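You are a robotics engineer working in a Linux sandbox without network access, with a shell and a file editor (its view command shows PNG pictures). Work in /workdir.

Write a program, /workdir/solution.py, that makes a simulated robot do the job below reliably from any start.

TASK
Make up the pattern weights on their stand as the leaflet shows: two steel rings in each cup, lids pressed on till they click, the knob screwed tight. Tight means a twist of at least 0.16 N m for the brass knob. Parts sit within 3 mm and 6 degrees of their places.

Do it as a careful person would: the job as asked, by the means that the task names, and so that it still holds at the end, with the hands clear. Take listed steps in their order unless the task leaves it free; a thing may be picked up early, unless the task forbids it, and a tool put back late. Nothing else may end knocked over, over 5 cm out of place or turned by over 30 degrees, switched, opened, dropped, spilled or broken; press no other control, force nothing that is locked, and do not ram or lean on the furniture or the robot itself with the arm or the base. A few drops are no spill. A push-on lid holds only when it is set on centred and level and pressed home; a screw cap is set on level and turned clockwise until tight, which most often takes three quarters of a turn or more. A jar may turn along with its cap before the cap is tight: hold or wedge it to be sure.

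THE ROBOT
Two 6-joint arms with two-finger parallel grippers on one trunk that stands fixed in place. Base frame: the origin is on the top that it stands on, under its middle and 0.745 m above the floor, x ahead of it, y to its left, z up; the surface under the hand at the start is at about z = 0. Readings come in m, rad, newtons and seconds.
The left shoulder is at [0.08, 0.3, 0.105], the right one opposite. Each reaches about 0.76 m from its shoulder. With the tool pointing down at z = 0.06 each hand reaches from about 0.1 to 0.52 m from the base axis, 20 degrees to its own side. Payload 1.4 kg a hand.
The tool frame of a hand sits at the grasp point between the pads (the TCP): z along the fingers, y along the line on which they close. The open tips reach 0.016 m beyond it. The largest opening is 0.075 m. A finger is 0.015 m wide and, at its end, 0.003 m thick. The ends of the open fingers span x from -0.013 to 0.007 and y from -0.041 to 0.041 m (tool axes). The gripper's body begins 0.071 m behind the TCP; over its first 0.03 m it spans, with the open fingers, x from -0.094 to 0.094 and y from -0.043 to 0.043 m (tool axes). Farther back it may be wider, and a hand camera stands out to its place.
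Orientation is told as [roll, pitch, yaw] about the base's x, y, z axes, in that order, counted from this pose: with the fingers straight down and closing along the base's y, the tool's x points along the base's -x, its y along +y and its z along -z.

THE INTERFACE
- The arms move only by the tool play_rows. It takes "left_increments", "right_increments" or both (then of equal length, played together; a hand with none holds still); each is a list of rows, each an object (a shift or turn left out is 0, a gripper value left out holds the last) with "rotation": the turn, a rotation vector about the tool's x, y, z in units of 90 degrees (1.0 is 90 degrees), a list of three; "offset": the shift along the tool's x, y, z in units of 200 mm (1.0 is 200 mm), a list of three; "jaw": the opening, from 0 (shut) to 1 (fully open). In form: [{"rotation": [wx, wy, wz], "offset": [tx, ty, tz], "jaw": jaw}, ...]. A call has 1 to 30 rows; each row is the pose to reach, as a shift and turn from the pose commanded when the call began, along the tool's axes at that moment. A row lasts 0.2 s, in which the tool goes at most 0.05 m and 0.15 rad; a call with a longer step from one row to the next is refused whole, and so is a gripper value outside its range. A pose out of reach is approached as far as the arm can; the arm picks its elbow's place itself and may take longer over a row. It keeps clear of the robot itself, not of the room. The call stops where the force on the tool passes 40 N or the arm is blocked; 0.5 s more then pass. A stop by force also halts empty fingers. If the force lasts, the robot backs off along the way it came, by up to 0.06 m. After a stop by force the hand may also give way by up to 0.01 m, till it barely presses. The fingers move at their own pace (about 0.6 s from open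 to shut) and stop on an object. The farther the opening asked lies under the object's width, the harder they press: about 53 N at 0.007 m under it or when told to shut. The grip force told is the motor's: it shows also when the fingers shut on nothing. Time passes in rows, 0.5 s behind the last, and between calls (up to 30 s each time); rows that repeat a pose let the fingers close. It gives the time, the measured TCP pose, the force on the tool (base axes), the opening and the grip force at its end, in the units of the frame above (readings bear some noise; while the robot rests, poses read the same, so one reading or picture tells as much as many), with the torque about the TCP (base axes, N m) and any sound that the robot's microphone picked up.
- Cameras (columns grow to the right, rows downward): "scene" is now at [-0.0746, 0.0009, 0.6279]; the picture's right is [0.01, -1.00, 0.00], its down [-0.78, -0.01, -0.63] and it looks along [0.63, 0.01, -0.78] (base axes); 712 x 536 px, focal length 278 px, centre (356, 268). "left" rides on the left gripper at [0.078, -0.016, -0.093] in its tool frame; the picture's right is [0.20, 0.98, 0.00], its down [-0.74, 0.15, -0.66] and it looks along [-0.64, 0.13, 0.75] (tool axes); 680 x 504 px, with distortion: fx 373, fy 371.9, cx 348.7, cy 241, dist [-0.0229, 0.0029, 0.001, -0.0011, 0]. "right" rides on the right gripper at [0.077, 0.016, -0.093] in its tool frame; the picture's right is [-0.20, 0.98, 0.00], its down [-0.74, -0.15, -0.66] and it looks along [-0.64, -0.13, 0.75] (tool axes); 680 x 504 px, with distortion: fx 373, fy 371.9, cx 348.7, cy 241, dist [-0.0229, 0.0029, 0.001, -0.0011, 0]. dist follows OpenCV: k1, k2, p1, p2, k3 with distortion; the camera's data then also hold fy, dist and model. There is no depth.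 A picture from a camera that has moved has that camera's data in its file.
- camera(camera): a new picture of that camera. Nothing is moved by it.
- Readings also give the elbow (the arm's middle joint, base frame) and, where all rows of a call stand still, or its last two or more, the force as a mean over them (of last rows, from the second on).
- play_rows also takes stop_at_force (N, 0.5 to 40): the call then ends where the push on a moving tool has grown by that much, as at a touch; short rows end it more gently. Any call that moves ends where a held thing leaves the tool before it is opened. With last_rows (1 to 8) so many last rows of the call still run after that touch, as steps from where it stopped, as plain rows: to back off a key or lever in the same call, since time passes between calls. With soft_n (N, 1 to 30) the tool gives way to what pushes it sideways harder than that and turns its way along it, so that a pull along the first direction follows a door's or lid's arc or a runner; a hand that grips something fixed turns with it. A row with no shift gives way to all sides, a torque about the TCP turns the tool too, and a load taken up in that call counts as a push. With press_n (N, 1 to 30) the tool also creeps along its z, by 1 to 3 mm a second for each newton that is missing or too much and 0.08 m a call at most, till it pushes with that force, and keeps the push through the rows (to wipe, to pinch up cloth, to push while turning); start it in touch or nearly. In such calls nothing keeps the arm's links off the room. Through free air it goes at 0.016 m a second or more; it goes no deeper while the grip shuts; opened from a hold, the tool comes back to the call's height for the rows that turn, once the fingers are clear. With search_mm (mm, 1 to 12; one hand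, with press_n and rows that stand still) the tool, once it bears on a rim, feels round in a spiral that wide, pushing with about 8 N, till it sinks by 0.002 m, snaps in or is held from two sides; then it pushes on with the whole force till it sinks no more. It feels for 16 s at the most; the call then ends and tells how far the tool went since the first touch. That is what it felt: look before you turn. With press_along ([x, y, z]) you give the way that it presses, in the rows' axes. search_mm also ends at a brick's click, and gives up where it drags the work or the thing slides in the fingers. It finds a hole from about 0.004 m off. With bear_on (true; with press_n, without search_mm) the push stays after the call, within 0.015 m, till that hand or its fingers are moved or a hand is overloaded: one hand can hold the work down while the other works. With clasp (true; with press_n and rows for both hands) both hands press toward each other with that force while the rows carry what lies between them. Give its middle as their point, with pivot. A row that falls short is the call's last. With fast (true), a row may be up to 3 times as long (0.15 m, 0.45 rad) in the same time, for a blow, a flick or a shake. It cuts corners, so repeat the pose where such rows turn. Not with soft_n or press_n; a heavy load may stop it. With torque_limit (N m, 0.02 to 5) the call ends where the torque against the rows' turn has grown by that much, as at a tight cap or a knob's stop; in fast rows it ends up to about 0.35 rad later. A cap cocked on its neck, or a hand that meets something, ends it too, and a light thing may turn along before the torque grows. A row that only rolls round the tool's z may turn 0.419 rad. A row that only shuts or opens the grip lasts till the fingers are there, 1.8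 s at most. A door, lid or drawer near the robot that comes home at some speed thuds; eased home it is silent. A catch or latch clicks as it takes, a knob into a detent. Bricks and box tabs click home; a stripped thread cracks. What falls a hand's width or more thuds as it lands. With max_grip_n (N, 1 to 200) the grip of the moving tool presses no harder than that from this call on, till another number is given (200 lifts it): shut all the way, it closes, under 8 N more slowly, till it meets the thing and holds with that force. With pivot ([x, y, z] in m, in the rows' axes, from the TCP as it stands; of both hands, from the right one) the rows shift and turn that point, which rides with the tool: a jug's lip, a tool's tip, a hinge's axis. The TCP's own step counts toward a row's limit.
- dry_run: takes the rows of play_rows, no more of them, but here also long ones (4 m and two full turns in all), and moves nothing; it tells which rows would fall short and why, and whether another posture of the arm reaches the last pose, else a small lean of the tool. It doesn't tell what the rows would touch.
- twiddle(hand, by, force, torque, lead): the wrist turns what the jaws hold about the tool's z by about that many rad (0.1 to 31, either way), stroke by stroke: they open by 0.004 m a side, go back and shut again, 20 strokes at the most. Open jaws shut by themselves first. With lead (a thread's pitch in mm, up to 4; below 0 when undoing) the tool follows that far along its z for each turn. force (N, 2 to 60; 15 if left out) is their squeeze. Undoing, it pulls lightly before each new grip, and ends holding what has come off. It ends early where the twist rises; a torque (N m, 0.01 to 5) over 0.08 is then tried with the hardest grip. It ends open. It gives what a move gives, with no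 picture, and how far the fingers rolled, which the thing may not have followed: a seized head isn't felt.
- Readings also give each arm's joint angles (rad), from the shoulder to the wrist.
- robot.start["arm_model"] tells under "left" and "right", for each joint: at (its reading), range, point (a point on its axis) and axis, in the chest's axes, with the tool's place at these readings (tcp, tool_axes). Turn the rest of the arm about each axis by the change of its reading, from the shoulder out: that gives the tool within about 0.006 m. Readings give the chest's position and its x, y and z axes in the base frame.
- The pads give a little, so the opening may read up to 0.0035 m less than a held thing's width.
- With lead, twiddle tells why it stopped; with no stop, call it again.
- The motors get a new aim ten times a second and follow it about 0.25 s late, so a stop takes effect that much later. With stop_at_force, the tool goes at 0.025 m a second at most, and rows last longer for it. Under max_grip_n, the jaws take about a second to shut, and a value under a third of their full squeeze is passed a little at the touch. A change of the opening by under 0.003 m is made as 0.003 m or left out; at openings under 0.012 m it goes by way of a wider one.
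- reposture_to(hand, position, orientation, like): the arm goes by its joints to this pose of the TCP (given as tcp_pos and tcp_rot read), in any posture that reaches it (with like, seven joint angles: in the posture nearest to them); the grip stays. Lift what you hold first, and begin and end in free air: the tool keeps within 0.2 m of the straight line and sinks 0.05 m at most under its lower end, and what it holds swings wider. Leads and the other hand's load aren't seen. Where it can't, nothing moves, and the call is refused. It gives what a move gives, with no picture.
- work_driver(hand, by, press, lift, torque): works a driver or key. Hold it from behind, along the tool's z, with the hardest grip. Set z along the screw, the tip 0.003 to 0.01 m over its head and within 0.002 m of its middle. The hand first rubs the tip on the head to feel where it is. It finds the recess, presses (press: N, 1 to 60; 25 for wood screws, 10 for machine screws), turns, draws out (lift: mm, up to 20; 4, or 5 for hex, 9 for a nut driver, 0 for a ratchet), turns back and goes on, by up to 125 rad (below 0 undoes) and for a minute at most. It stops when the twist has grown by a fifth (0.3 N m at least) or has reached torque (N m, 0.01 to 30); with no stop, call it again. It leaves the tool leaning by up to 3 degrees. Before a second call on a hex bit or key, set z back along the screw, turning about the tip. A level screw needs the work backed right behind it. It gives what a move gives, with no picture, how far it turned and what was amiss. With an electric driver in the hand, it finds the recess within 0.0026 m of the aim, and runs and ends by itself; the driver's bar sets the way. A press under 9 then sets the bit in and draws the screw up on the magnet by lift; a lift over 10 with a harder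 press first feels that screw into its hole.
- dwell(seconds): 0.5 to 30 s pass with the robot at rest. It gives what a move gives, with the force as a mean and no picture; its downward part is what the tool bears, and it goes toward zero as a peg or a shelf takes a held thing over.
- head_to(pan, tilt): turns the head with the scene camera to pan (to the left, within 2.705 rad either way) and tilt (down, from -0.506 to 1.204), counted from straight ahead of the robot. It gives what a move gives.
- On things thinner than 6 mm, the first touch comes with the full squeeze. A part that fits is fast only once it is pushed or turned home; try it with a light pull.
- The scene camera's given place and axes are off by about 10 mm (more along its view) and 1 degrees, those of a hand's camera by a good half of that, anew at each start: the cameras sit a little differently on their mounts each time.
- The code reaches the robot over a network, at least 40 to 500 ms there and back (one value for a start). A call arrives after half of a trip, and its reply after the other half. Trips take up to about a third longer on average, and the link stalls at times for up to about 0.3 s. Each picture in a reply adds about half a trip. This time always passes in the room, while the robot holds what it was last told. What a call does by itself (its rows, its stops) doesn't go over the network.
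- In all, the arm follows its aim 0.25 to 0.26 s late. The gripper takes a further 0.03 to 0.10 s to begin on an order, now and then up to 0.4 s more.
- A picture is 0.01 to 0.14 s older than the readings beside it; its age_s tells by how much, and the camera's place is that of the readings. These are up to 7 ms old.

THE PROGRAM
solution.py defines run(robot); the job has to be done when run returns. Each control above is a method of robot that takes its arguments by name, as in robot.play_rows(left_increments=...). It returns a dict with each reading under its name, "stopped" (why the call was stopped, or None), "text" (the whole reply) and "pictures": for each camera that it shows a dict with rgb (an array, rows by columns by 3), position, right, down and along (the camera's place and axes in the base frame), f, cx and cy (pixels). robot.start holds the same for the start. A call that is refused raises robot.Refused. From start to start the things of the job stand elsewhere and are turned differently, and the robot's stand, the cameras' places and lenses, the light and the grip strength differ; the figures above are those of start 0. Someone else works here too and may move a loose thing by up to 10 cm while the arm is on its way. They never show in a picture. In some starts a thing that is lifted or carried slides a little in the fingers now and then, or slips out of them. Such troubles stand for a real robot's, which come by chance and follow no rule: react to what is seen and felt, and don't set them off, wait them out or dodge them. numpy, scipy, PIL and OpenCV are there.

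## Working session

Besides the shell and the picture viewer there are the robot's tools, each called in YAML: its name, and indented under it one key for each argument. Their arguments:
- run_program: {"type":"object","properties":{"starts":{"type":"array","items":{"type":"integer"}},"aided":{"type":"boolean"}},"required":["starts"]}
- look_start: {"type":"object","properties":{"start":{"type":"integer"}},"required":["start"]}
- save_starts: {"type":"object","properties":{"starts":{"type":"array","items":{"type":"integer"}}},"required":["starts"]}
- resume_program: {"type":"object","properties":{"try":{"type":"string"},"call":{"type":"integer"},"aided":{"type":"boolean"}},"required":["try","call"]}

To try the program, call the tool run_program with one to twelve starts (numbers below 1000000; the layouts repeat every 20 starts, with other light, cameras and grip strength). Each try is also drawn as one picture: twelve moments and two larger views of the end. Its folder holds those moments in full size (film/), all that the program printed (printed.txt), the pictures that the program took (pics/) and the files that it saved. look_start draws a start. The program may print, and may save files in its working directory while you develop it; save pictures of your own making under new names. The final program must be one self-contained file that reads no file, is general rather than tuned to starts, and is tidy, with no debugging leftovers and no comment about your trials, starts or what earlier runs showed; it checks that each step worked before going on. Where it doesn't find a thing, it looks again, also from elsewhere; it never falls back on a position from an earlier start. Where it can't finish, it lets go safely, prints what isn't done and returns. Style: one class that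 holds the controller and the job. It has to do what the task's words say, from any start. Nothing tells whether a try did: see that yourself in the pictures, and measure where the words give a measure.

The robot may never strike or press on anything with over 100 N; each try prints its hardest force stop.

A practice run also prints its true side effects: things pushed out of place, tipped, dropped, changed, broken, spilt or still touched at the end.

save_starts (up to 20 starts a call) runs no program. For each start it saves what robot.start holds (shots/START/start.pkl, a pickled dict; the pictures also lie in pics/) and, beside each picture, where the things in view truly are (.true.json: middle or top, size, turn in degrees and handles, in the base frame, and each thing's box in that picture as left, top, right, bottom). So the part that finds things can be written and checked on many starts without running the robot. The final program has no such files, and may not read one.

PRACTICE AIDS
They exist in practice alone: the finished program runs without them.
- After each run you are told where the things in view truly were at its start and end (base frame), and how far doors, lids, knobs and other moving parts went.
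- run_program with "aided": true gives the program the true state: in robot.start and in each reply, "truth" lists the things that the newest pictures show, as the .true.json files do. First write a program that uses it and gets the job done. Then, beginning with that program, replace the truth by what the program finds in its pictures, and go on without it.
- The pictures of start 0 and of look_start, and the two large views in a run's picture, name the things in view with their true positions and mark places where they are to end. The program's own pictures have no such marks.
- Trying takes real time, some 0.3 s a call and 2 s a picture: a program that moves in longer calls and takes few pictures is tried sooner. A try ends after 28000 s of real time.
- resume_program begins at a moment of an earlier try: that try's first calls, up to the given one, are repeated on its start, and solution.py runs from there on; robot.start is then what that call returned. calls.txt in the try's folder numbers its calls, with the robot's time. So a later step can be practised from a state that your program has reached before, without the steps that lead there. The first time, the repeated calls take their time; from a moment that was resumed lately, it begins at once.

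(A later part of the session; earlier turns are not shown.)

```bash
cd /workdir; sed -n 1,380p src/c.py
```

```text
    # ------------------------------------------------------------ finding things again

    def look_around(self, arm, point, lost):
        """Maps the parts near a point from two sides, which also tells how high they lie."""
        seen = []
        for swivel in (0.5, -0.5):
            goal = self.vantage(arm, point, 0.3, swivel, 0.23, 0.08)
            if goal is not None and self.swing(arm, goal):
                view = self.hand_view(arm)
                seen += [(name, sighted(view, fit.place[:3, 3]), fit)
                         for name, fit in self.parts_in(view, self.greens[arm.side], 3, lost)]
        for name, (centre, _), fit in sorted(seen, key=lambda entry: entry[2].quality):
            if flat_distance(centre, self.on_rod(0)) > 0.03:
                rays = [ray for other, ray, _ in seen if other == name and flat_distance(ray[0], centre) < 0.02]
                floor = BASE_TOP if self.on_base(centre) else TRAY_FLOOR / 2
                place = resting(fit.place, blend(*rays, (floor * UP, np.outer(UP, UP) / 0.004 ** 2)))
                self.things = [thing for thing in self.things if flat_distance(thing.place[:3, 3], centre) > 0.025]
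                self.note_part(name, place).place = place
        self.park(arm)

    def mapped(self, name):
        """The parts of this name in the map, also toppled ones."""
        return [thing for thing in self.things if thing.name.endswith(name)]

    def seek(self, name, last_seen):
        """Looks for a part that the map lacks: where its colour shows, and where it was last."""
        known = len(self.mapped(name))
        for arm in self.arms.values():
            self.park(arm)
        taken = np.array([thing.place[:3, 3] for thing in self.things] + [self.on_rod(0)])
        spots = [point for hue, point, _ in colour_spots(self.scene_view(), self.greens['scene'])
                 if hue == KINDS[name].hue and flat_distance(taken, point).min() > 0.035]
        spots = sorted(spots, key=lambda point: flat_distance(point, last_seen))
        around = [last_seen + 0.09 * toward(angle) for angle in np.arange(4) * np.pi / 2]
        around += list(apply(self.stand.place, [(0.06, 0, 0), (-0.06, 0, 0)]))
        self.debug('say', 'seek', name, last_seen * 1e3, len(spots), *np.array(spots[:3]) * 1e3)
        for point in spots[:1] + [last_seen] + spots[1:5] + around + self.trays:
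            self.look_around(self.arms['left' if point[1] > self.on_rod(0)[1] else 'right'], point * [1, 1, 0], name)
            if len(self.mapped(name)) > known:
                return

    def complete_map(self):
        """Seeks the parts that the first views missed, so that no hand runs into them."""
        for name, kind in KINDS.items():
            if len(self.mapped(name)) < STEPS[len(self.done):].count(name):
                self.seek(name, self.trays[kind.side == 'right'])

    def seek_stand(self, arm):
        """Finds the stand anew, with the camera of an empty hand."""
        self.spot_stand()
        for swivel in (0.4, -0.4):
            fit = self.view_stand(arm, 0.45, swivel, 1)[1]
            self.stand.place = upright([*fit.place[:2, 3], 0], yaw_of(fit.place))

    # ------------------------------------------------------------ taking a part

    @staticmethod
    def tip_pose(point, pitch, heading):
        """The tool pose that has the tips of the pads at the point."""
        tool = hand_pose((0, 0, 0), pitch, heading)
        tool[:3, 3] = point - apply(tool, FINGERTIP)
        return tool

    def grip_pose(self, kind, place, pitch, heading):
        return self.tip_pose(place[:3, 3] + kind.pinch * UP, pitch, heading)

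    @staticmethod
    def lowest_tip(pitch):
        """How low the fingertips get on the rod before its top meets the gripper."""
        return ROD_TOP + 0.003 - (FINGERTIP[2] + ROOT_PLATE) / np.cos(pitch)

    def on_rod(self, height):
        return self.stand.place[:3, 3] + height * UP

    def rod_headings(self, arm, turn=None):
        """Headings of the hand at the rod, the best first; a hexagon's turn on the stand narrows them."""
        straight = bearing(arm, self.on_rod(0))
        if turn is None:
            return straight + np.array([0, 0.25, -0.25, 0.5, -0.5])
        nearest = wrap(yaw_of(self.stand.place) + turn + np.pi / 2 - straight, SIXTH)
        return straight + np.array([nearest, nearest - np.sign(nearest) * SIXTH])

    def rod_heading(self, arm, kind, pitch, bend=0.55):
        """The best heading with which a part, held at this pitch, goes over the rod and down it."""
        for heading in self.rod_headings(arm, self.cup_turn if kind.period else None):
            tips = [self.on_rod(height + kind.pinch) for height in (ROD_TOP + 2 * HOVER, self.stack_top)]
            if all(self.reachable(arm, self.tip_pose(tip, pitch, heading), bend) is not None for tip in tips):
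                return heading
        return None

    def rod_pitches(self, arm, kind):
        """Pitches that suit the rod, first those that spare some reach and bring the part nearest to its place."""
        def drawbacks(pitch):
            return (self.rod_heading(arm, kind, pitch, 0.8) is None,
                    max(self.lowest_tip(pitch) - kind.pinch - self.stack_top, 0), abs(pitch - 0.69))
        return [pitch for pitch in sorted((0.62, 0.7, 0.76, 0.85), key=drawbacks)
                if self.rod_heading(arm, kind, pitch) is not None]

    def failed_headings(self, thing):
        return [heading for point, heading in self.failed_grips if flat_distance(point, thing.place[:3, 3]) < 0.03]

    def plan_grip(self, arm, thing, pitches):
        """The best grip that keeps fingers and camera off the other things, or None."""
        kind, straight = thing.kind, bearing(arm, thing.place[:3, 3])
        if kind.period:
            turns = wrap(yaw_of(thing.place) + np.pi / 2 - straight, kind.period) + kind.period * np.arange(-2, 3)
        else:
            turns = np.arange(-1.6, 1.7, 0.16)
        obstacles, plans = self.obstacles(skip=thing), []
        higher = obstacles[1:][obstacles[1:, 3] > thing.place[2, 3] + 0.004]
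        half = [0, kind.width / 2 + GAP, 0, 0]
        fingers = np.vstack([(FINGER_BALLS + half) * [1, side, 1, 1] for side in (1, -1)])
        for (rank, pitch), heading in product(enumerate(pitches), straight + turns):
            tool = self.grip_pose(kind, thing.place, pitch, heading)
            gap = min(self.clearance(tool, fingers, higher), self.clearance(tool, BODY_BALLS, obstacles))
            failures = sum(abs(wrap(heading - tried)) < 0.4 for tried in self.failed_headings(thing))
            if gap > 0.002:
                askew = abs(tool[:3, 1] @ thing.place[:3, 2])
                cost = 0.3 * rank + abs(heading - straight) + 150 * max(0.007 - gap, 0) + 10 * askew + 2 * failures
                plans.append(SimpleNamespace(cost=cost, arm=arm, thing=thing, pitch=pitch, heading=heading, tool=tool))
        for plan in sorted(plans, key=lambda plan: plan.cost):
            if all(self.reachable(arm, pose(rise * UP) @ plan.tool) is not None for rise in (0, 0.06)):
                return plan
        return None

    def plan_fetch(self, things, pitches=None):
        """The best grip on one of the things at one of the pitches, by default those that suit the rod."""
        kind = things[0].kind
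        for arm in (self.arms[kind.side], self.other(self.arms[kind.side])):
            plans = [self.plan_grip(arm, thing, pitches or self.rod_pitches(arm, kind)) for thing in things]
            plans = [plan for plan in plans if plan]
            if plans:
                return min(plans, key=lambda plan: plan.cost + 5 * plan.thing.place[0, 3])
        return None

    def look_down_on(self, arm, thing, pitch, heading):
        """Brings the hand just over a part, as upright as can be; tells whether it got there."""
        top, obstacles = thing.place[:3, 3] + (thing.kind.height + 0.03) * UP, self.obstacles()
        for lean in (0.3, 0.45, 0.6, pitch):
            above = self.tip_pose(top, min(lean, pitch), heading)
            if (self.clearance(above, BODY_BALLS, obstacles) > 0.01
                    and all(self.reachable(arm, pose(rise * UP) @ above) is not None for rise in (0, 0.02))):
                break
        return self.travel(arm, pose(0.02 * UP) @ above) and self.line(arm, above)

    def take(self, arm, thing, pitch, heading):
        """Measures a part from two slants, grips it and lifts it; tells whether it is held."""
        kind = thing.kind
        arm.jaw = min(kind.width + 2 * GAP, FULL_OPENING)
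        if not self.look_down_on(arm, thing, pitch, heading):
            return False
        view = self.hand_view(arm)
        fit = self.fit_part(view, kind, [thing.place])
        self.debug('hover', view, thing, fit)
        if fit.quality < (0.45 if self.failed_headings(thing) else 0.58):
            return False
        estimates = [(thing.place[:3, 3], MAP_CERTAINTY / 4), sighted(view, fit.place[:3, 3])]
        thing.place = resting(fit.place, blend(*estimates))
        if kind.period:
            heading += wrap(yaw_of(thing.place) + np.pi / 2 - heading, kind.period)
        rise = (kind.height - kind.pinch + 0.008) * UP
        clear = pose(rise) @ self.grip_pose(kind, thing.place, pitch, heading)
        if not self.line(arm, clear) or not self.settle(arm, clear):
            return False
        view = self.hand_view(arm)
        fit = self.fit_near(view, kind.shape, [thing.place], 0.005, 0.002)
        self.debug('hover', view, thing, fit)
        if fit.quality > 0.55:
            thing.place = resting(thing.place, blend(*estimates, sighted(view, fit.place[:3, 3])))
        self.debug('placed', thing)
        if not self.straddle(arm, self.grip_pose(kind, thing.place, pitch, heading), rise, heading):
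            return False
        self.set_jaw(arm, 0.0, max_grip_n=FIRM_GRIP)
        origin = upright(thing.place[:3, 3], heading + np.pi / 2)
        arm.held = SimpleNamespace(name=thing.name, kind=kind, origin=origin, pitch=pitch, bias=np.zeros(3),
                                   in_hand=np.linalg.inv(self.tool(arm)) @ origin)
        arm.held.in_hand[1, 3] = 0.0
        return self.holds(arm) and self.shift(arm, 0.06 * UP) and self.holds(arm)

    def straddle(self, arm, grip, rise, heading):
        """Lowers the open fingers each side of a part, anew where they come to rest off the grip."""
        allowance = -0.0007 * (UP + toward(heading))
        for attempt in range(3):
            target = pose(allowance) @ grip
            if attempt or flat_distance(self.tool(arm)[:3, 3], target[:3, 3]) > 0.002:
                self.settle(arm, pose(rise) @ target)
            self.line(arm, target, stop_at_force=10)
            self.debug('grip', arm, None, grip)
            ahead, _, above = (apply(self.tool(arm), FINGERTIP) - apply(grip, FINGERTIP)) @ upright(UP, heading)[:3, :3]
            if abs(ahead + 0.0007) < 0.0025 and above < 0.002 + 0.001 * attempt:
                return True
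            allowance = allowance - 0.5 * ahead * toward(heading)
            self.line(arm, pose(rise) @ target)
        return False

    def holds(self, arm):
        return abs(self.opening(arm) - arm.held.kind.width) < 0.005

    def release(self, arm):
        self.set_jaw(arm, arm.held.kind.width + 2 * GAP)
        arm.held = None

    def free_spots(self, arm):
        """Free places for the held part, where it can be gripped for the rod, each with its tool pose.

        For a toppled part the hand leans back, which tips it onto its next side.
        """
        held, obstacles = arm.held, self.obstacles()[1:]
        grid, hues, seen = table_map(self.scene_view(), 0.0)
        green, seen = hue_names(hues, self.greens['scene']) == 'green', seen & (grid[..., 0] > 0.15)
        spots = sorted(grid[::8, ::8][share_under(disc(0.06, 61), green, seen)[::8, ::8] > 0.97],
                       key=lambda spot: abs(flat_distance(spot, arm.points[0]) - 0.33)
                       + 0.3 * flat_distance(spot, self.on_rod(0)))
        choices = [(upright(spot, bearing(arm, spot) + np.pi / 2), 0.02) for spot in spots]
        if held.name in STEPS and green[flat_distance(grid, held.origin[:3, 3]) < 0.03].mean() > 0.9:
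            choices.insert(0, (held.origin, -1.0))
        for place, room in choices:
            tool = self.grip_pose(held.kind, place, held.pitch - 0.03, yaw_of(place) - np.pi / 2)
            if held.name not in STEPS:
                tool = self.tip_pose(place[:3, 3] + 0.017 * UP, -0.5, bearing(arm, place[:3, 3]) - 1.25 * arm.mirror)
            if (self.clearance(tool, HAND_BALLS, obstacles) > room
                    and all(self.reachable(arm, pose(rise * UP) @ tool) is not None for rise in (0, 0.06))
                    and self.plan_fetch([SimpleNamespace(kind=held.kind, place=place)])):
                yield place, tool

    def put_down(self, arm):
        """Sets the held part down, where it came from or on another free spot, and lets go of it."""
        self.park(self.other(arm))
        self.park(arm)
        for place, tool in islice(self.free_spots(arm), 4):
            if self.travel(arm, pose(0.06 * UP) @ tool):
                self.line(arm, pose(-0.002 * UP) @ tool, stop_at_force=8)
            self.debug('say', 'put down', place[:3, 3] * 1e3, (self.tool(arm) - tool)[:3, 3] * 1e3)
            miss = (self.tool(arm) - tool)[:3, 3]
            arrived = flat_distance(miss, 0) < 0.02 and miss[2] < 0.012
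            if arrived and arm.held.name in STEPS:
                self.note_part(arm.held.name, place).place = pose(miss) @ place
            if arrived or not self.holds(arm):
                self.release(arm)
            self.shift(arm, 0.06 * UP)
            if arm.held is None:
                return
        raise RuntimeError(f'there is no free spot for the {arm.held.name}')

    def fetch(self, name):
        """Gets a part into a hand so that it can go onto the rod, and gives that hand."""
        for _ in range(9):
            if not self.mapped(name):
                self.seek(name, self.trays[KINDS[name].side == 'right'])
            things = self.mapped(name)
            if not things:
                continue
            toppled = things[0].name != name
            direct = None if toppled else self.plan_fetch(things)
            plan = direct or self.plan_fetch(things, (0.76, 0.62) if toppled else (0.45, 0.25, 0.0))
            if plan is None:
                break
            arm, thing = plan.arm, plan.thing
            self.debug('say', 'fetch', name, arm.side, thing.place[:3, 3] * 1e3, plan.pitch, round(np.degrees(plan.heading)))
            self.park(self.other(arm))
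            taken = self.take(arm, thing, plan.pitch, plan.heading)
            self.things = [other for other in self.things if other is not thing]
            if taken and direct and tilt_of(thing.place) < LEANING:
                return arm
            if taken:
                self.put_down(arm)
                continue
            self.debug('say', 'TAKE FAILED', self.opening(arm))
            self.failed_grips.append((thing.place[:3, 3], plan.heading))
            if arm.held:
                self.release(arm)
            self.shift(arm, 0.05 * UP)
            self.seek(name, thing.place[:3, 3])
        raise RuntimeError(f'the {name} could not be found or gripped')

    # ------------------------------------------------------------ threading

    def see_held(self, arm):
        """A view by the hand's own camera, which tells how the part sits in the fingers now."""
        view, held = self.hand_view(arm), arm.held
        guess, tip = view.tool @ held.in_hand, apply(view.tool, FINGERTIP)
        across, forward, up = guess[:3, :3].T
        model = HELD_LID if held.kind.shape is LID else held.kind.shape
        shifts, fits = shift_grid((up, 0.007, 0.0005), (across, 0.001, 0.0005)), []
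        for angle in np.arange(-5, 6) * 0.08:
            tipped = twist(np.r_[0, 0, 0, across * angle], tip) @ guess
            starts = search(view, model, [pose(depth * MM * forward) @ tipped for depth in range(-6, 7, 3)], shifts)
            fits.append(best_fit(view, model, guess, starts[:1 if angle else 5],
                                 [0.001, 0.003, 0.005, 0.2, 0.01, 0.01], (3, 2, 2)))
        fit = max(fits, key=lambda fit: support(fit) - 0.3 * fit.count * np.linalg.norm(turn_between(guess, fit.place)))
        if fit.quality > 0.6:
            place = fit.place.copy()
            place[:3, 3] = blend((guess[:3, 3], MAP_CERTAINTY / 2), sighted(view, place[:3, 3]))
            held.in_hand = np.linalg.inv(view.tool) @ place
        return view, fit

    def see_held_from_side(self, arm):
        """A view of the held part by the other hand's camera."""
        view, tool, model = self.hand_view(self.other(arm)), self.tool(arm), arm.held.kind.shape
        near_side = np.sign(apply(np.linalg.inv(tool), view.camera[:3, 3])[1])
        view = without(view, cover(view, self.finger_solids(arm, tool, [near_side]), 3))
        guess = tool @ arm.held.in_hand
        shifts = shift_grid(*((axis, 0.006, 0.0005) for axis in view.camera[:3, :2].T))
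        return view, best_fit(view, model, guess, search(view, model, [guess], shifts),
                              [0.003] * 3 + [0.01] * 3, (3, 2, 2))

    def watch(self, arm):
        """Puts the idle hand's camera where it sees the rod from the side."""
        goal = self.vantage(arm, self.on_rod(0.155), 0.6, 0.0, 0.28, 0.15, wary=True)
        arm.jaw = FULL_OPENING
        if goal is not None:
            self.swing(arm, goal)

    def measure_miss(self, arm):
        """How far the held part is from the rod's top, by two cameras that look across each other.

        It is None where neither of them sees both the part and the stand.
        """
        misses = []
        for view, part in (self.see_held(arm), self.see_held_from_side(arm)):
            place = part.place if part.quality > 0.6 else self.tool(arm) @ arm.held.in_hand
            stand = self.fit_stand(without(view, cover(view, [apply(place, arm.held.kind.shape.solids[0])])), 0.006)
            self.debug('miss', view, part, stand)
            if part.quality > 0.6 and stand.quality > 0.6:
                point, certainty = sighted(view, part.place[:3, 3])
                misses.append((point - apply(stand.place, ROD_TOP * UP), certainty))
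        expected = apply(self.tool(arm), arm.held.in_hand[:3, 3]) - self.on_rod(ROD_TOP) - arm.held.bias
        return blend((expected, MAP_CERTAINTY / 4), *misses) if misses else None

    def over_rod(self, arm, heading, height):
        """The tool pose that has the held part level on the rod's axis, so high over its top."""
        part = upright(self.on_rod(ROD_TOP + height) + arm.held.bias, heading + np.pi / 2)
        return part @ np.linalg.inv(arm.held.in_hand)

    def aim(self, arm):
        """Brings the held part just over the rod and centres it; gives the hand's heading, or None."""
        heading = self.rod_heading(arm, arm.held.kind, arm.held.pitch)
        self.park(self.other(arm))
        if heading is None or not self.travel(arm, self.over_rod(arm, heading, 2 * HOVER)):
            return None
        self.watch(self.other(arm))
        self.settle(arm, self.over_rod(arm, heading, HOVER), 0.003)
        for _ in range(4):
            miss = self.measure_miss(arm) if self.holds(arm) else None
            if miss is None:
                return None
            part = self.tool(arm) @ arm.held.in_hand
            arm.held.bias = part[:3, 3] - miss - self.on_rod(ROD_TOP)
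            self.debug('aim', arm, miss, part)
            if flat_distance(miss, 0) > 0.001 or tilt_of(part) > 0.04:
                if not self.settle(arm, self.over_rod(arm, heading, HOVER), 0.001):
                    return None
            if flat_distance(miss, 0) < 0.0035 and tilt_of(part) < 0.12:
                return heading
        return None

    def held_height(self, arm):
        """How high the held part's underside is over the rod's top."""
        return apply(self.tool(arm), arm.held.in_hand[:3, 3])[2] - arm.held.bias[2] - ROD_TOP

    def lower(self, arm, heading, height):
        """Lowers the held part along the rod; tells whether it got there freely."""
        unstopped = self.line(arm, self.over_rod(arm, heading, height), 0.008, stop_at_force=10)
        self.debug('lower', arm, unstopped, self.over_rod(arm, heading, height))
        return unstopped and self.held_height(arm) - height < 0.005

    def wiggle(self, arm, heading):
        """Stirs a part that has caught on the shoulder under the stud; tells whether it sinks."""
        height = self.held_height(arm)
        if not -0.018 < height < -0.007 or not self.holds(arm):
            return False
        target, path = self.over_rod(arm, heading, height - 0.008), [arm.aim]
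        for angle, radius in zip(np.arange(24) * np.pi / 4, np.r_[np.linspace(0.001, 0.003, 22), 0, 0]):
            path.append(solve_joints(arm, pose(radius * toward(angle)) @ target, path[-1], 0.0))
            if path[-1] is None:
                return False
        self.debug('say', 'wiggle', height * 1e3)
        return self.play(arm, path[1:]) and self.held_height(arm) < height - 0.004
```

```bash
cd /workdir; sed -n 381,720p src/c.py; cat src/z.py
```

```text
    def slide_on(self, arm, heading):
        """Lowers the held part over the rod, until the fingertips are just over the stack, and lets go."""
        in_hand, kind = arm.held.in_hand, arm.held.kind
        lowest = max((in_hand[2, 3] + ROOT_PLATE) / in_hand[2, 2] + 0.004,
                     self.stack_top + max(0.002 - kind.sinks, 0.007 - kind.pinch) - ROD_TOP)
        sag = 0.0
        for height in (-0.009, -0.022, lowest):
            if not (self.lower(arm, heading, height + sag) or self.wiggle(arm, heading)
                    or self.held_height(arm) < -0.016):
                return False
            sag = max(height - self.held_height(arm), 0.0) if height < -0.02 else 0.0
        self.release(arm)
        self.leave_rod(arm, heading)
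        return True

    def leave_rod(self, arm, heading):
        """Takes the open hand up from the stack and back off the rod, or over its top where the mast is near."""
        self.shift(arm, 0.025 * UP)
        tool, away = tool_pose(arm, arm.aim), 0.02 * UP - 0.07 * toward(heading)
        if self.mast_room(pose(away) @ tool) < 0:
            away = max(ROD_TOP + 0.03 - apply(tool, FINGERTIP)[2], 0.02) * UP
        self.shift(arm, away)

    def mount(self, name, put_on):
        """Fetches a part and puts it onto the rod, anew where it is lost or misses; gives the hand."""
        arm = self.fetch(name)
        for attempt in range(9):
            heading = self.aim(arm)
            if heading is not None and put_on(arm, heading):
                return arm
            self.debug('say', 'MOUNT FAILED', heading, self.opening(arm), self.stack())
            where = apply(self.tool(arm), FINGERTIP)
            if flat_distance(where, self.on_rod(0)) < 0.02 and where[2] < ROD_TOP + 2 * HOVER:
                self.shift(arm, (ROD_TOP + 2 * HOVER - where[2]) * UP)
            if not self.holds(arm):
                self.release(arm)
                if flat_distance(where, self.on_rod(0)) < 0.01 and name != 'knob' and self.inspect(arm, name):
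                    return arm
                self.seek(name, where)
                arm = self.fetch(name)
            elif attempt % 3 == 2:
                self.put_down(arm)
                arm = self.fetch(name)
            elif heading is None:
                self.seek_stand(self.other(arm))
            else:
                arm.held.bias += (-0.003, 0.006)[attempt % 3] * toward(heading)
        raise RuntimeError(f'the {name} would not go onto the rod')

    # ------------------------------------------------------------ checking the stack

    def seat_height(self, name):
        """Where the underside of the next part belongs."""
        if name == 'ring':
            return self.stack_top - CUP_DEPTH + self.done[-1:].count('ring') * KINDS['ring'].height
        return self.stack_top - KINDS[name].sinks

    def fit_on_rod(self, view, model, height, period):
        yaws = yaw_of(self.stand.place) + (np.arange(8) * period / 8 if period else np.zeros(1))
        fit = self.fit_near(view, model, [upright(self.on_rod(height), yaw) for yaw in yaws], 0.008, 0.0007)
        self.debug('inspect', None, view, fit, height)
        return fit

    def inspect(self, first, name):
        """How far the topmost part lies above its place, and the top hexagon's turn; None if it is not seen."""
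        kind, height = KINDS[name], self.seat_height(name)
        for arm, swivel in ((first, 0.0), (first, 0.5), (first, -0.5), (self.other(first), 0.0)):
            arm.jaw = FULL_OPENING
            self.park(self.other(arm))
            goal = self.vantage(arm, self.on_rod(height + 0.015), 0.4, swivel, 0.22, -0.08)
            if goal is None or not self.swing(arm, goal):
                continue
            view, model, level = self.hand_view(arm), kind.shape, height
            view = without(view, cover(view, [apply(self.stand.place, rod)
                                              for rod in stand_shape(height + kind.height).solids[1:]], 3))
            if name == 'ring':
                cup = self.fit_on_rod(view, CUP, self.stack_top - CUP_HEIGHT, SIXTH)
                if cup.quality < 0.6:
                    continue
                level += cup.place[2, 3] + CUP_HEIGHT - self.stack_top
                model = shape(rims=RING.creases + RING.rims)
                view = without(view, ~cover(view, [apply(cup.place, loop(23.5, CUP_HEIGHT / MM, 6))], 0))
            fit = self.fit_on_rod(view, model, level, kind.period)
            if fit.quality > (0.7 if kind.period else 0.5) and (name != 'ring' or fit.place[2, 3] > level - 0.0045):
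                turn = yaw_of((cup if name == 'ring' else fit).place) - yaw_of(self.stand.place)
                return SimpleNamespace(rise=fit.place[2, 3] - level, turn=wrap(turn, SIXTH))
        return None

    def square(self, rim, turn=0.0):
        """Turns a cup, and the lid that lies on it, into line by gripping their flats from the side."""
        obstacles, height = self.obstacles(), rim - 0.006
        for arm in self.arms.values():
            self.park(arm)
        for pitch, arm in product((0.7, 0.85, 1.0, 1.1), self.arms.values()):
            for heading in self.rod_headings(arm, turn):
                grip = self.tip_pose(self.on_rod(height) + 0.003 * toward(heading), pitch, heading)
                entry = pose(0.02 * UP - 0.07 * toward(heading)) @ grip
                if (self.lowest_tip(pitch) > height - 0.005 or self.clearance(grip, CAMERA_BALLS, obstacles) < 0.001
                        or self.reachable(arm, grip) is None or self.reachable(arm, entry) is None):
                    continue
                arm.jaw = FULL_OPENING
                self.debug('say', 'square', arm.side, pitch, np.degrees(heading))
                if self.travel(arm, entry) and self.line(arm, grip, stop_at_force=10) and self.settle(arm, grip, 0.002):
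                    self.set_jaw(arm, 0.0, max_grip_n=30)
                    self.set_jaw(arm, FULL_OPENING)
                self.line(arm, entry)
                self.park(arm)
                return

    # ------------------------------------------------------------ pressing a lid on

    @staticmethod
    def pushing(arm, joints, force):
        """The joints' aims that make the fingertips, where they rest, push straight down with this force."""
        return joints - force * tip_slopes(arm, joints)[2] / STIFFNESS

    def plan_press(self, height):
        """The arm, pitch and heading that have room to push on the stack at this height, untried ones first."""
        plans = []
        for arm, pitch, turn in product(self.arms.values(), (0.6, 0.75, 0.92), np.linspace(-1, 1, 9)):
            heading = bearing(arm, self.on_rod(0)) + turn
            joints = self.reachable(arm, self.tip_pose(self.on_rod(height), pitch, heading))
            entry = self.tip_pose(self.on_rod(height + 0.03) - 0.07 * toward(heading), pitch, heading)
            if joints is None or self.lowest_tip(pitch) > height - 0.004 or self.reachable(arm, entry) is None:
                continue
            aim = self.pushing(arm, joints, PUSH)
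            cramped = max(0.17 - self.camera_room(arm, aim), 0.1 * (aim[3] + 0.1 - arm.limits[3, 1]), 0)
            stretched = max(1.2 - joints[2], 0)
            failures = sum(abs(heading - tried) < 0.3 for tried in self.failed_presses)
            plans.append((50 * cramped + 1.5 * stretched + pitch + 0.3 * abs(turn) + failures, arm, pitch, heading))
        if not plans:
            raise RuntimeError('no hand reaches the lid to press it')
        return min(plans, key=lambda plan: plan[0])[1:]

    def press(self, height, opening):
        """Pushes on the stack with a fingertip each side of the rod; tells whether the lids have clicked.

        A lid stays as deep as it is at its click, so the push comes at once and in full.
        """
        arm, pitch, heading = self.plan_press(height)
        self.debug('press', arm, pitch, heading)
        self.park(self.other(arm))
        above = self.tip_pose(self.on_rod(height + 0.012), pitch, heading)
        arm.jaw = opening
        if self.travel(arm, pose(0.018 * UP - 0.07 * toward(heading)) @ above):
            if self.line(arm, above):
                self.settle(arm, above, 0.002)
                touch = solve_joints(arm, pose(-0.009 * UP) @ above, arm.aim, 0.0)
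                self.debug('touch', arm, height)
                self.play(arm, [self.pushing(arm, touch, PUSH * share) for share in PULSE], fast=True)
                self.debug('touch', arm, height)
            self.leave_rod(arm, heading)
        self.failed_presses = self.failed_presses + [heading] if self.open_lids else []
        return self.open_lids == 0

    # ------------------------------------------------------------ screwing the knob on

    def heading_now(self, arm):
        return wrap(yaw_of(self.tool(arm)) + np.pi)

    def circle(self, arm, grip_at, heading, pace, rest=1, **options):
        """Sets the jaws and turns the hand about the rod to this heading; tells whether it got there."""
        start, path = wrap(yaw_of(tool_pose(arm, arm.aim)) + np.pi), [arm.aim]
        for between in np.linspace(start, heading, int(abs(heading - start) / pace) + 2)[1:]:
            path.append(solve_joints(arm, grip_at(between), path[-1], 0.0))
            if path[-1] is None:
                return False
        return self.play(arm, path + path[-1:] * rest, **options)

    def stroke_range(self, arm, grip_at, bend=0.85):
        """The lowest and highest heading of a stroke, or None where there is no room for one."""
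        headings = [heading for heading in bearing(arm, self.on_rod(0)) + np.arange(-0.9, 1.0, 0.05)
                    if abs(heading) < 1.9 and self.reachable(arm, grip_at(heading), bend) is not None]
        return (headings[0], headings[-1]) if len(headings) > 4 else None

    def start_knob(self, arm, heading):
        """Sets the knob onto the stud, turns it until its thread takes, and tries it with a light pull."""
        pressed = partial(self.over_rod, arm, height=-0.010)
        low, high = self.stroke_range(arm, pressed, 0.55) or (heading, heading)
        self.lower(arm, heading, -0.008)
        self.park(self.other(arm))
        self.debug('knob', arm, 'set')
        if self.held_height(arm) > -0.002:
            self.circle(arm, pressed, min(heading + 0.4, high), 0.04)
            self.debug('knob', arm, 'back')
        self.circle(arm, pressed, max(heading - 0.7, low), 0.04)
        self.debug('knob', arm, 'turned')
        self.knob_turned, before = heading - self.heading_now(arm), self.held_height(arm)
        self.stud = apply(self.tool(arm), arm.held.in_hand[:3, 3]) * [1, 1, 0] + (KNOB_PINCH + arm.held.bias[2]) * UP
        self.rest_aim(arm)
        self.shift(arm, 0.008 * UP)
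        self.debug('knob', arm, 'pulled')
        if not self.holds(arm) or before > -0.001 or self.held_height(arm) > before + 0.003:
            return False
        self.shift(arm, -0.008 * UP)
        self.release(arm)
        return True

    def wind_back(self, arm, grip_at, heading):
        """Opens the fingers, takes the hand round to the start of a stroke, and tells them to shut."""
        arm.jaw = KINDS['knob'].width + 0.012
        if self.circle(arm, grip_at, heading, 0.125):
            self.catch_up(arm, 0.002)
        else:
            self.settle(arm, grip_at(self.heading_now(arm) - 0.05), 0.002)
        arm.jaw = 0.0
        return self.heading_now(arm)

    def run_knob_down(self, arm, grip_at):
        """Spins the knob down its thread with a grip so light that it slips where the knob seats."""
        low, high = self.stroke_range(arm, grip_at)
        for _ in range(60):
            start = self.wind_back(arm, grip_at, high)
            whole = self.circle(arm, grip_at, max(low, start - (FREE_RUN - self.knob_turned)), 0.11, max_grip_n=14)
            self.debug('knob', arm, 'stroke')
            self.knob_turned += start - self.heading_now(arm)
            if self.reply['stopped'] or self.knob_turned > FREE_RUN - 0.2:
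                return
            if not whole:
                low = self.heading_now(arm) + 0.1

    def twist_on(self, arm):
        return self.reply[f'{arm.side}_torque'][2]

    def tighten_knob(self, arm, grip_at):
        """Turns the knob on until the twist, less the arm's own friction, is ample.

        It is tight, too, where it strains or twists out of the firm grip again and again.
        The steps are brisk, as the weights creep round for as long as the knob rubs on them.
        """
        low, high = self.stroke_range(arm, grip_at)
        high = self.wind_back(arm, grip_at, high)
        arm.jaw, idle = KINDS['knob'].width + 0.012, []
        for heading in np.linspace(high, low, 5)[1:]:
            if not self.circle(arm, grip_at, heading, 0.1, 4):
                low = self.heading_now(arm) + 0.1
                break
            idle.append(self.twist_on(arm))
        friction, stride, strains = max(np.median(idle or [0]), 0.03), 0.8, 0
        self.debug('say', 'friction', np.array(idle) * 100)
        for _ in range(int((FREE_RUN + 5 * np.pi - self.knob_turned) / max(high - low, 0.3)) + 4):
            heading = self.wind_back(arm, grip_at, high)
            self.set_jaw(arm, 0.0, max_grip_n=KNOB_GRIP)
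            while heading > low + 0.15 and abs(self.opening(arm) - KINDS['knob'].width) < 0.005:
                heading = max(heading - stride, low)
                whole = self.circle(arm, grip_at, heading, 0.23, 4, fast=True)
                twist_felt = self.twist_on(arm) - friction if whole else 0.0
                self.debug('knob', arm, 'tighten')
                strained = twist_felt > 0.6 * TIGHT or 'left the tool' in str(self.reply['stopped'])
                strains += strained
                if twist_felt > TIGHT or strains > 3:
                    return True
                if strained or twist_felt > TIGHT / 3:
                    stride = 0.45
                if strained or not whole:
                    break
        return False

    def screw_knob(self):
        arm = self.mount('knob', self.start_knob)
        self.checkpoint('knob started')
        grip_at = max((partial(self.tip_pose, self.stud, pitch) for pitch in (0.7, 0.85, 1.0)),
                      key=lambda grip: min(np.ptp(self.stroke_range(arm, grip) or 0), 1.6))
        if not self.stroke_range(arm, grip_at):
            raise RuntimeError('the hand has no room to turn the knob')
        self.run_knob_down(arm, grip_at)
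        self.checkpoint('knob run down')
        tight = self.tighten_knob(arm, grip_at)
        self.set_jaw(arm, KINDS['knob'].width + 2 * GAP)
        self.leave_rod(arm, self.heading_now(arm))
        self.park(arm)
        if not tight:
            raise RuntimeError('the knob did not come tight')
        if self.open_lids and not self.press(self.stack_top, 0.036):
            raise RuntimeError('a lid sprang open under the knob')

    # ------------------------------------------------------------ the job

    def add_part(self, name):
        """Puts the next part in its place on the stack, and presses it home if it is a lid."""
        kind, is_lid = KINDS[name], name.endswith('lid')
        top = max(self.stack_top, self.seat_height(name) + kind.height)
        rim, overturn = self.stack_top if is_lid else top, 0.0
        self.open_lids += is_lid
        arm = self.mount(name, self.slide_on)
        for attempt in range(4):
            error = self.inspect(arm, name)
            if error is None:
                self.seek_stand(arm)
                error = self.inspect(arm, name)
            if error is None:
                raise RuntimeError(f'the {name} is not to be seen in its place')
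            askew = abs(error.turn) > 0.05 + 0.01 * attempt or kind.period and error.rise > 0.004 + 0.002 * attempt
            if askew and attempt < 3 and name != 'pincushion':
                overturn -= np.clip(error.turn, -0.05, 0.05) * (attempt > 0)
                self.square(rim, overturn)
            elif not is_lid or self.press(top, 0.03):
                break
            else:
                self.square(rim)
        else:
            raise RuntimeError(f'the {name} did not click home')
        self.cup_turn, self.stack_top = 0.0 if is_lid else error.turn, top

    def clear_away(self):
        """Lets go of whatever a hand still has, on the table, and raises both hands."""
        for arm in self.arms.values():
            self.rest_aim(arm)
            tip = apply(self.tool(arm), FINGERTIP)
            if self.stand and flat_distance(tip, self.on_rod(0)) < 0.02 and tip[2] < ROD_TOP + HOVER:
                if arm.held:
                    self.release(arm)
                self.set_jaw(arm, FULL_OPENING)
                self.leave_rod(arm, self.heading_now(arm))
            if arm.held and self.holds(arm):
                self.put_down(arm)
            self.park(arm)

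    def do_job(self):
        try:
            self.calibrate()
            self.complete_map()
            for name in STEPS[len(self.done):]:
                if name == 'knob':
                    self.screw_knob()
                else:
                    self.add_part(name)
                self.done.append(name)
                self.checkpoint(name)
        except Exception as trouble:
            self.debug('say', traceback.format_exc())
            print(f'Not done: {", ".join(STEPS[len(self.done):])} ({trouble}).')
        try:
            self.clear_away()
        except Exception as trouble:
            print(f'The hands could not be cleared ({trouble}).')


def run(robot):
    PatternWeights(robot).do_job()
```

```bash
cd /workdir; cat src/dev.py; cat src/exp_drop.py; cat tools/fallen.py; ls runs | tail -12
```

```text
import pickle, time, traceback, os, base64, copy
RESUME=None
np.set_printoptions(suppress=True, precision=1, linewidth=200)
NAMES={'cup':'weight cup','lid':'weight lid','ring':'steel ring','pincushion':'ring pincushion','knob':'brass knob'}
class Spy:
    def __init__(s,robot):
        s.robot=robot;s.start=robot.start;s.Refused=robot.Refused;s.n=0;s.log=[];s.truth=robot.start.get('truth',[]);s.f=open('log.txt','w');s.pk=open('log2.pkl','wb');pickle.dump(robot.start,s.pk);s.last=robot.start;s.truths=list(s.truth)
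    def say(s,*a):
        print(f'[{s.n}]',*a,file=s.f,flush=True)
    def __getattr__(s,k):
        def call(**kw):
            r=getattr(s.robot,k)(**kw);s.n+=1
            if 'truth' in r: s.truth=r['truth'];s.truths+=r['truth']*bool(r.get('pictures'))
            if k=='camera': pickle.dump((s.n,k,kw,r,s.last,{h:(a.trailing,a.held) for h,a in s.j.arms.items()}),s.pk);s.pk.flush()
            elif k!='dry_run':
                s.last=r
                ex=[l for l in r['text'].split('\n') if not l.startswith(('left','right','time','chest','head','stopped','stops so')) or 'reach' in l]
                if ex or r['stopped']: s.say('  !',k,{a:b for a,b in kw.items() if 'incre' not in a},r['stopped'],ex)
            return r
        return call
def overlay(view,fits,name,image=None):
    im=cv2.resize((view.image if image is None else image).astype(np.uint8)[:,:,::-1],None,fx=2,fy=2,interpolation=cv2.INTER_CUBIC)
    for fit in fits:
        for m in fit.matches:
            if m.view.camera is view.camera:
                for u,w in zip(project(view,apply(fit.place,m.points)),m.weights):
                    cv2.circle(im,tuple((u*2+.5).round().astype(int).tolist()),1,(0,255,0) if w>.3 else (0,0,255),-1)
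    cv2.imwrite(name,im[::-1,::-1])
class Dev(PatternWeights):
    def say(s,*a): s.robot.say(*a)
    def find_mount(s,arm,view):
        super().find_mount(arm,view);s.say('mount',arm.side,arm.errors[9:]*1e3)
    def parts_in(s,view,green,doubt,lost=None):
        r=super().parts_in(view,green,doubt,lost);s.say(' parts',' '.join('%s:%.2f'%(n,f.quality)+('(%d,%d,%d t%d)'%(*f.place[:3,3]*1e3,np.degrees(tilt_of(f.place))) if lost and (tilt_of(f.place)>.1 or f.place[2,3]>.012) else '') for n,f in r));return r
    def fit_stand(s,view,*a,**k):
        f=super().fit_stand(view,*a,**k);s.say(' stand q %.2f n %d'%(f.quality,f.count),(f.place[:3,3]-s.stand.place[:3,3])*1e3);return f
    def sight(s,arm,view,fits):
        overlay(view,[f for t,f in fits],f'o{s.robot.n:03d}.jpg');super().sight(arm,view,fits)
        s.say('sight',arm.side,len(s.sightings[-1].pairs),'deg',np.degrees(arm.errors[:6]),'mm',arm.errors[6:9]*1e3,'jit',s.sightings[-1].jitter*1e3)
    def true_of(s,name,p,pool=None):
        c=[t for t in (s.robot.truths[::-1] if pool is None else pool) if t['name']==NAMES.get(name.split()[-1],name)]
        return min(c,key=lambda t:round(np.linalg.norm(np.array(t['centre'][:2])-p[:2])/.03)) if c else None
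    def report(s):
        for t in s.things+[s.stand]:
            n=getattr(t,'name','weight stand');q=s.true_of(n,t.place[:3,3])
            s.say('  map',n,t.place[:2,3]*1e3,*((((t.place[:2,3]-q['centre'][:2])*1e3),'%.1f'%np.degrees(wrap(yaw_of(t.place)-np.radians(q['yaw']),SIXTH))) if q else ()))
    def checkpoint(s,label=''):
        pickle.dump({k:([] if k=='sightings' else v) for k,v in s.__dict__.items() if k not in('robot','reply','mapped')},open(f'ck_{s.robot.n}.pkl','wb'));s.say('checkpoint',label,s.reply['time'])
    def tr(s,name,p=None):
        q=s.true_of(name,s.stand.place[:3,3] if p is None else p,s.robot.truth);return (np.array(q['centre'])*1e3,q['yaw'],q['tilt']) if q else None
    def stack(s):
        return [(t['name'].split()[-1],*(np.array(t['centre'])*1e3).round().astype(int).tolist(),t['yaw'],t['tilt']) for t in sorted(s.robot.truth,key=lambda t:t['centre'][2]*('stand' not in t['name'])) if flat_distance(t['centre'],s.stand.place[:3,3])<.02]
def run(robot):
    spy=Spy(robot);t0=time.time()
    if RESUME:
        j=Dev.__new__(Dev);j.__dict__.update(pickle.loads(base64.b64decode(RESUME[1])));j.robot=spy;j.reply=robot.start;spy.n=RESUME[0]
    else: j=Dev(spy)
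    spy.j=j
    for t in j.things: t.kind=KINDS[t.name]
    try: experiment(j)
    except Exception:
        spy.say(traceback.format_exc());print(traceback.format_exc()[-600:])
    spy.say('end',spy.last['time'],time.time()-t0)
def _debug(s,what,*a):
    if what=='miss':
        view,part,stand=a;eye=s.arms['left' if flat_distance(view.camera[:3,3],s.tool(s.arms['left'])[:3,3])<.135 and np.abs(view.joints-s.joints(s.arms['left'])).max()<.05 else 'right'];overlay(view,[part,stand],f'o{s.robot.n:03d}{eye.side[0]}.jpg')
        s.say('  view',eye.side,'q %.2f/%d %.2f/%d'%(part.quality,part.count,stand.quality,stand.count),'d',(part.place[:3,3]-apply(stand.place,ROD_TOP*UP))*1e3,'stand',(stand.place-s.stand.place)[:3,3]*1e3,'tilt %.1f'%np.degrees(tilt_of(part.place)))
    if what=='hover':
        view,thing,fit=a;overlay(view,[fit],f'o{s.robot.n:03d}.jpg');s.say('  hover',thing.name,'q %.2f'%fit.quality,(fit.place-thing.place)[:3,3]*1e3,'blend',(blend((thing.place[:3,3],MAP_CERTAINTY),sighted(view,fit.place[:3,3]))-thing.place[:3,3])*1e3)
    if what=='placed':
        t=a[0];q=s.tr(t.name,t.place[:3,3]);s.say('  placed',t.place[:3,3]*1e3,'minus true',t.place[:2,3]*1e3-q[0][:2] if q else None)
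    if what=='grip':
        arm,thing,T=a;h=yaw_of(T)+np.pi;s.say('  grip lag (fwd,left,up)',(s.tool(arm)-T)[:3,3]@upright(UP,h)[:3,:3]*1e3,'tip z %.1f'%(apply(s.tool(arm),FINGERTIP)[2]*1e3),s.reply[arm.side+'_force'])
    if what=='inspect':
        arm,view,fit,h=a;overlay(view,[fit],f'o{s.robot.n:03d}i.jpg');s.say('  inspect q %.2f/%d'%(fit.quality,fit.count),(fit.place[:3,3]-s.on_rod(h))*1e3,'yaw %.1f tilt %.1f'%(np.degrees(wrap(yaw_of(fit.place)-yaw_of(s.stand.place),SIXTH)),np.degrees(tilt_of(fit.place))),s.stack()[:1],s.stack()[-3:])
    if what=='say': s.say('  ',*a)
    if what=='knob':
        arm,tag=a;T=s.tool(arm);s.say('  ',tag,'h %.1f'%np.degrees(s.heading_now(arm)),'tip',(apply(T,FINGERTIP)-s.on_rod(0))*1e3,'hh %.1f'%(s.held_height(arm)*1e3) if arm.held else '','Tz',s.reply[arm.side+'_torque'][2],'o',s.opening(arm),' '.join('%s%d:%d'%(t[0][0],t[3],t[4]) for t in s.stack() if t[0] not in('ring','lid')))
    if what=='touch': s.say('  touch',(apply(s.tool(a[0]),FINGERTIP)-s.on_rod(a[1]))*1e3,s.reply[a[0].side+'_force'])
    if what=='press': s.say('  press',a[0].side,*a[1:])
    if what=='aim':
        arm,miss,part=a;s.say('  aim',miss*1e3,'bias',arm.held.bias*1e3,'in_hand',arm.held.in_hand[:3,3]*1e3,'true',s.stack()[:1],s.stack()[-1:])
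    if what=='lower':
        arm,ok,T=a;s.say('  lower',ok,'lag',(s.tool(arm)-T)[:3,3]*1e3,'tip z %.1f'%(apply(s.tool(arm),FINGERTIP)[2]*1e3),s.reply[arm.side+'_force'])
Dev.debug=_debug
Dev.trays=[np.array([.3,.3,0]),np.array([.3,-.3,0])];Dev.failed_grips=[];Dev.failed_presses=[];Dev.cup_turn=0.;Dev.open_lids=0
def _calibrate(s):
    if s.stand: return
    PatternWeights.calibrate(s);s.report();s.checkpoint('calibrated')
Dev.calibrate=_calibrate
def _settle(s,arm,T,*a):
    n=s.robot.n;r=PatternWeights.settle(s,arm,T,*a);s.say('  settle',s.robot.n-n,(s.tool(arm)-T)[:3,3]*1e3);return r
Dev.settle=_settle
Dev.fit_stand=PatternWeights.fit_stand
def _play(s,arm,path,*a,**k):
    try: r=PatternWeights.play(s,arm,path,*a,**k)
    except s.robot.Refused:
        s.say('REFUSED',arm.side,'joints',s.joints(arm)*100,'path',path[0]*100,path[-1]*100,'\n'+''.join(traceback.format_stack()[-5:-1]));raise
    off=s.joints(arm)-path[-1];f=max(np.linalg.norm(s.reply[h+'_force']) for h in s.arms)
    if np.abs(off).max()>.06 or VERBOSE: s.say('  ~play',arm.side,len(path),'from',path[0]*100,'to',path[-1]*100,'off',off*100)
    if f>9: s.say('  ~force',arm.side,s.reply['left_force'],s.reply['right_force'],traceback.extract_stack()[-2].name,traceback.extract_stack()[-3].name)
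    return r
Dev.play=_play
VERBOSE=False
def experiment(j):
    j.calibrate();j.complete_map()
    tray=[t for t in j.robot.truths if t['name']=='ring tray'][0];T=upright([*tray['centre'][:2],0],np.radians(tray['yaw']));half=np.array(tray['size'][:2])/2
    near=min((apply(T,[s*(half[0]-.003),0,0]) for s in (1,-1)),key=lambda p:flat_distance(p,j.on_rod(0)));out=(near-T[:3,3])/np.linalg.norm(near-T[:3,3])
    S=j.stand.place;way=min((S[:3,0],-S[:3,0]),key=lambda w:w[1])
    home=[t.place[:3,3].copy() for t in j.mapped('ring')]
    def rings(): return [(*(np.array(t['centre'])*1e3).round().astype(int).tolist(),t['tilt']) for t in j.robot.truth if t['name']=='steel ring' and min(flat_distance(h,t['centre']) for h in home)>.008]
    def other_ring(): return max(home,key=lambda p:p[1])
    scen=[('rim in',lambda:near-.008*out),('base',lambda:j.on_rod(.018)+.06*way),('overlap',lambda:other_ring()+[.008,.024,0.008]),('rim out',lambda:near+.010*out),('base edge',lambda:j.on_rod(.018)+.102*way)]
    k=int(round(abs(tray['yaw'])))%5;scen=scen[k:]+scen[:k];arm=None
    mapped=j.mapped
    for label,where in scen:
        if arm is None:
            j.__dict__.pop('mapped',None)
            j.things=[t for t in j.things if t.name!='ring' or min(flat_distance(h,t.place[:3,3]) for h in home)<.008]
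            arm=j.fetch('ring');home=[h for h in home if flat_distance(h,arm.held.origin[:3,3])>.02]
        p=where();p[2]+=.035
        tool=upright(p,bearing(arm,p)+np.pi/2)@np.linalg.inv(arm.held.in_hand)
        j.park(j.other(arm));j.travel(arm,pose(.12*UP)@tool);j.line(arm,tool);j.release(arm);j.shift(arm,.12*UP);j.park(arm);j.scene_view()
        j.say('SCENARIO',label,p*1e3,rings());j.checkpoint(label)
        old=list(j.things);j.mapped=lambda name:[t for t in mapped(name) if name!='ring' or min(flat_distance(h,t.place[:3,3]) for h in home)>.012]
        try:
            j.seek('ring',p)
            if not j.mapped('ring'): raise RuntimeError('not found')
            arm=j.fetch('ring');h=j.aim(arm)
            j.say('RESULT',label,'ok' if h is not None else 'no aim',j.stack()[-1:])
            if not j.holds(arm): j.release(arm);arm=None
        except RuntimeError as e:
            j.say('RESULT',label,'FAILED',e);arm=None
import sys;sys.path.insert(0,'/workdir/tools')
from off import *
run,a,b=sys.argv[1],int(sys.argv[2]),int(sys.argv[3]);lost=sys.argv[4] if len(sys.argv)>4 else 'ring'
cks=sorted(int(p.split('ck_')[1][:-4]) for p in glob.glob(f'/workdir/runs/{run}*/ck_*.pkl') if os.path.getsize(p)>1000)
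j,f,log=restore(run,[c for c in cks if c<=a][-1] if len(sys.argv)>4 else cks[0])
for n,e in log.items():
    if a<=n<=b and e[2]['camera']!='scene':
        side=f.at(j,e);v=j.hand_view(j.arms[side]);t=time.time();f.quiet=True
        r=j.parts_in(v,j.greens[side],3,lost);f.quiet=False
        out=[]
        for nm,fit in r:
            q=j.true_of(nm,fit.place[:3,3],f.truth);c=apply(fit.place,[0,0,KINDS[nm].height/2])
            d=np.linalg.norm(c[:2]-q['centre'][:2])*1e3 if q else 99;tt=min(q['tilt'],180-q['tilt']) if q else -1
            if d>8 or tt>3 or tilt_of(fit.place)>.1 or c[2]>.022 and nm=='ring': out.append('%s q%.2f d%.0f z%.0f/%.0f t%.0f/%d%s'%(nm,fit.quality,d,c[2]*1e3,q['centre'][2]*1e3 if q else 0,np.degrees(tilt_of(fit.place)),tt,' FALSE' if d>12 else ''))
        print(n,side[0],len(r),'%.1fs'%(time.time()-t),' | '.join(out))
062_start143
062_start144
062_start145
062_start146
062_start147
062_start148
062_start149
063_start0
063_start1
063_start2
063_start7
063_start8
```

```bash
cd /workdir; cat tools/off.py; grep -E "SCENARIO|RESULT|Traceback|checkpoint" runs/063_start1/log.txt | cut -c1-160; python3 tools/fallen.py 063_start1 60 100 2>&1 | tail -30
```

```text
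import sys,pickle,glob,os,time; sys.path.insert(0,'/workdir')
import importlib,solution
from solution import *
def load(run):
    d=glob.glob(f'/workdir/runs/{run}*')[0]
    if os.path.exists(d+'/log.pkl'): st,log=pickle.load(open(d+'/log.pkl','rb'));return d,st,log
    f=open(d+'/log2.pkl','rb');st=pickle.load(f);log=[]
    while f.peek(1): log.append(pickle.load(f))
    return d,st,log
class Fake:
    def __init__(s,st): s.start=st;s.Refused=Exception;s.n=0;s.truths=list(st.get('truth',[]));s.truth=s.truths;s.quiet=False
    def say(s,*a):
        if not s.quiet: print(f'[{s.n}]',*a)
    def camera(s,camera): return s.entry[3]
    def at(s,j,e):
        s.entry=e;s.n=e[0];j.reply=e[4];s.truth=e[3].get('truth',[]);s.truths+=s.truth
        if len(e)>5:
            for k,(t,h) in e[5].items(): j.arms[k].trailing=t;j.arms[k].held=h
        return e[2]['camera']
def restore(run,ck,ckrun=None):
    d,st,log=load(run);f=Fake(st);j=Dev.__new__(Dev)
    j.__dict__.update(pickle.load(open(glob.glob(f'/workdir/runs/{ckrun or run}*')[0]+f'/ck_{ck}.pkl','rb')));j.robot=f;j.reply=st
    return j,f,{e[0]:e for e in log}
[46] checkpoint calibrated 99.1
[65] SCENARIO rim in [ 371.9 -173.5   35. ] [(376, -174, 15, 17)]
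[65] checkpoint rim in 141.3
[140] RESULT rim in FAILED not found
[157] SCENARIO base [361.6 -92.7  53. ] [(376, -174, 15, 17), (368, -90, 28, 0)]
[157] checkpoint base 380.0
[238] RESULT base FAILED not found
[257] SCENARIO overlap [ 423.7 -183.    48. ] [(376, -174, 15, 17), (368, -90, 28, 0), (429, -180, 17, 0)]
[257] checkpoint overlap 635.0
[288] RESULT overlap ok [('ring', 356, -32, 181, -62.0, 3)]
[297] SCENARIO rim out [ 370.3 -155.6   35. ] [(377, -185, 13, 12), (368, -90, 28, 0), (374, -148, 15, 33)]
[297] Traceback (most recent call last):
    j.say('SCENARIO',label,p*1e3,rings());j.checkpoint(label)
  File "solution.py", line 1803, in checkpoint
    pickle.dump({k:([] if k=='sightings' else v) for k,v in s.__dict__.items() if k not in('robot','reply')},open(f'ck_{s.robot.n}.pkl','wb'));s.say('checkpoint
69 r 4 1.5s ring q0.85 d3 z13/15 t17/17
72 r 8 1.8s ring q0.91 d3 z13/15 t16/17 | knob q0.88 d8 z20/15 t0/0
76 r 4 1.4s ring q0.88 d4 z15/15 t17/17 | ring q0.84 d100 z14/9 t30/0 FALSE
79 r 6 1.7s ring q0.91 d3 z13/15 t16/17
82 r 2 1.5s ring q0.87 d3 z14/15 t17/17
84 r 5 1.5s ring q0.95 d3 z13/15 t16/17
88 r 3 1.4s ring q0.84 d5 z15/15 t31/17 | ring q0.88 d118 z25/9 t36/0 FALSE
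91 r 4 1.7s ring q0.94 d5 z14/15 t16/17
96 l 1 1.3s ring q0.79 d30 z5/15 t28/17 FALSE
99 l 0 1.1s 
```

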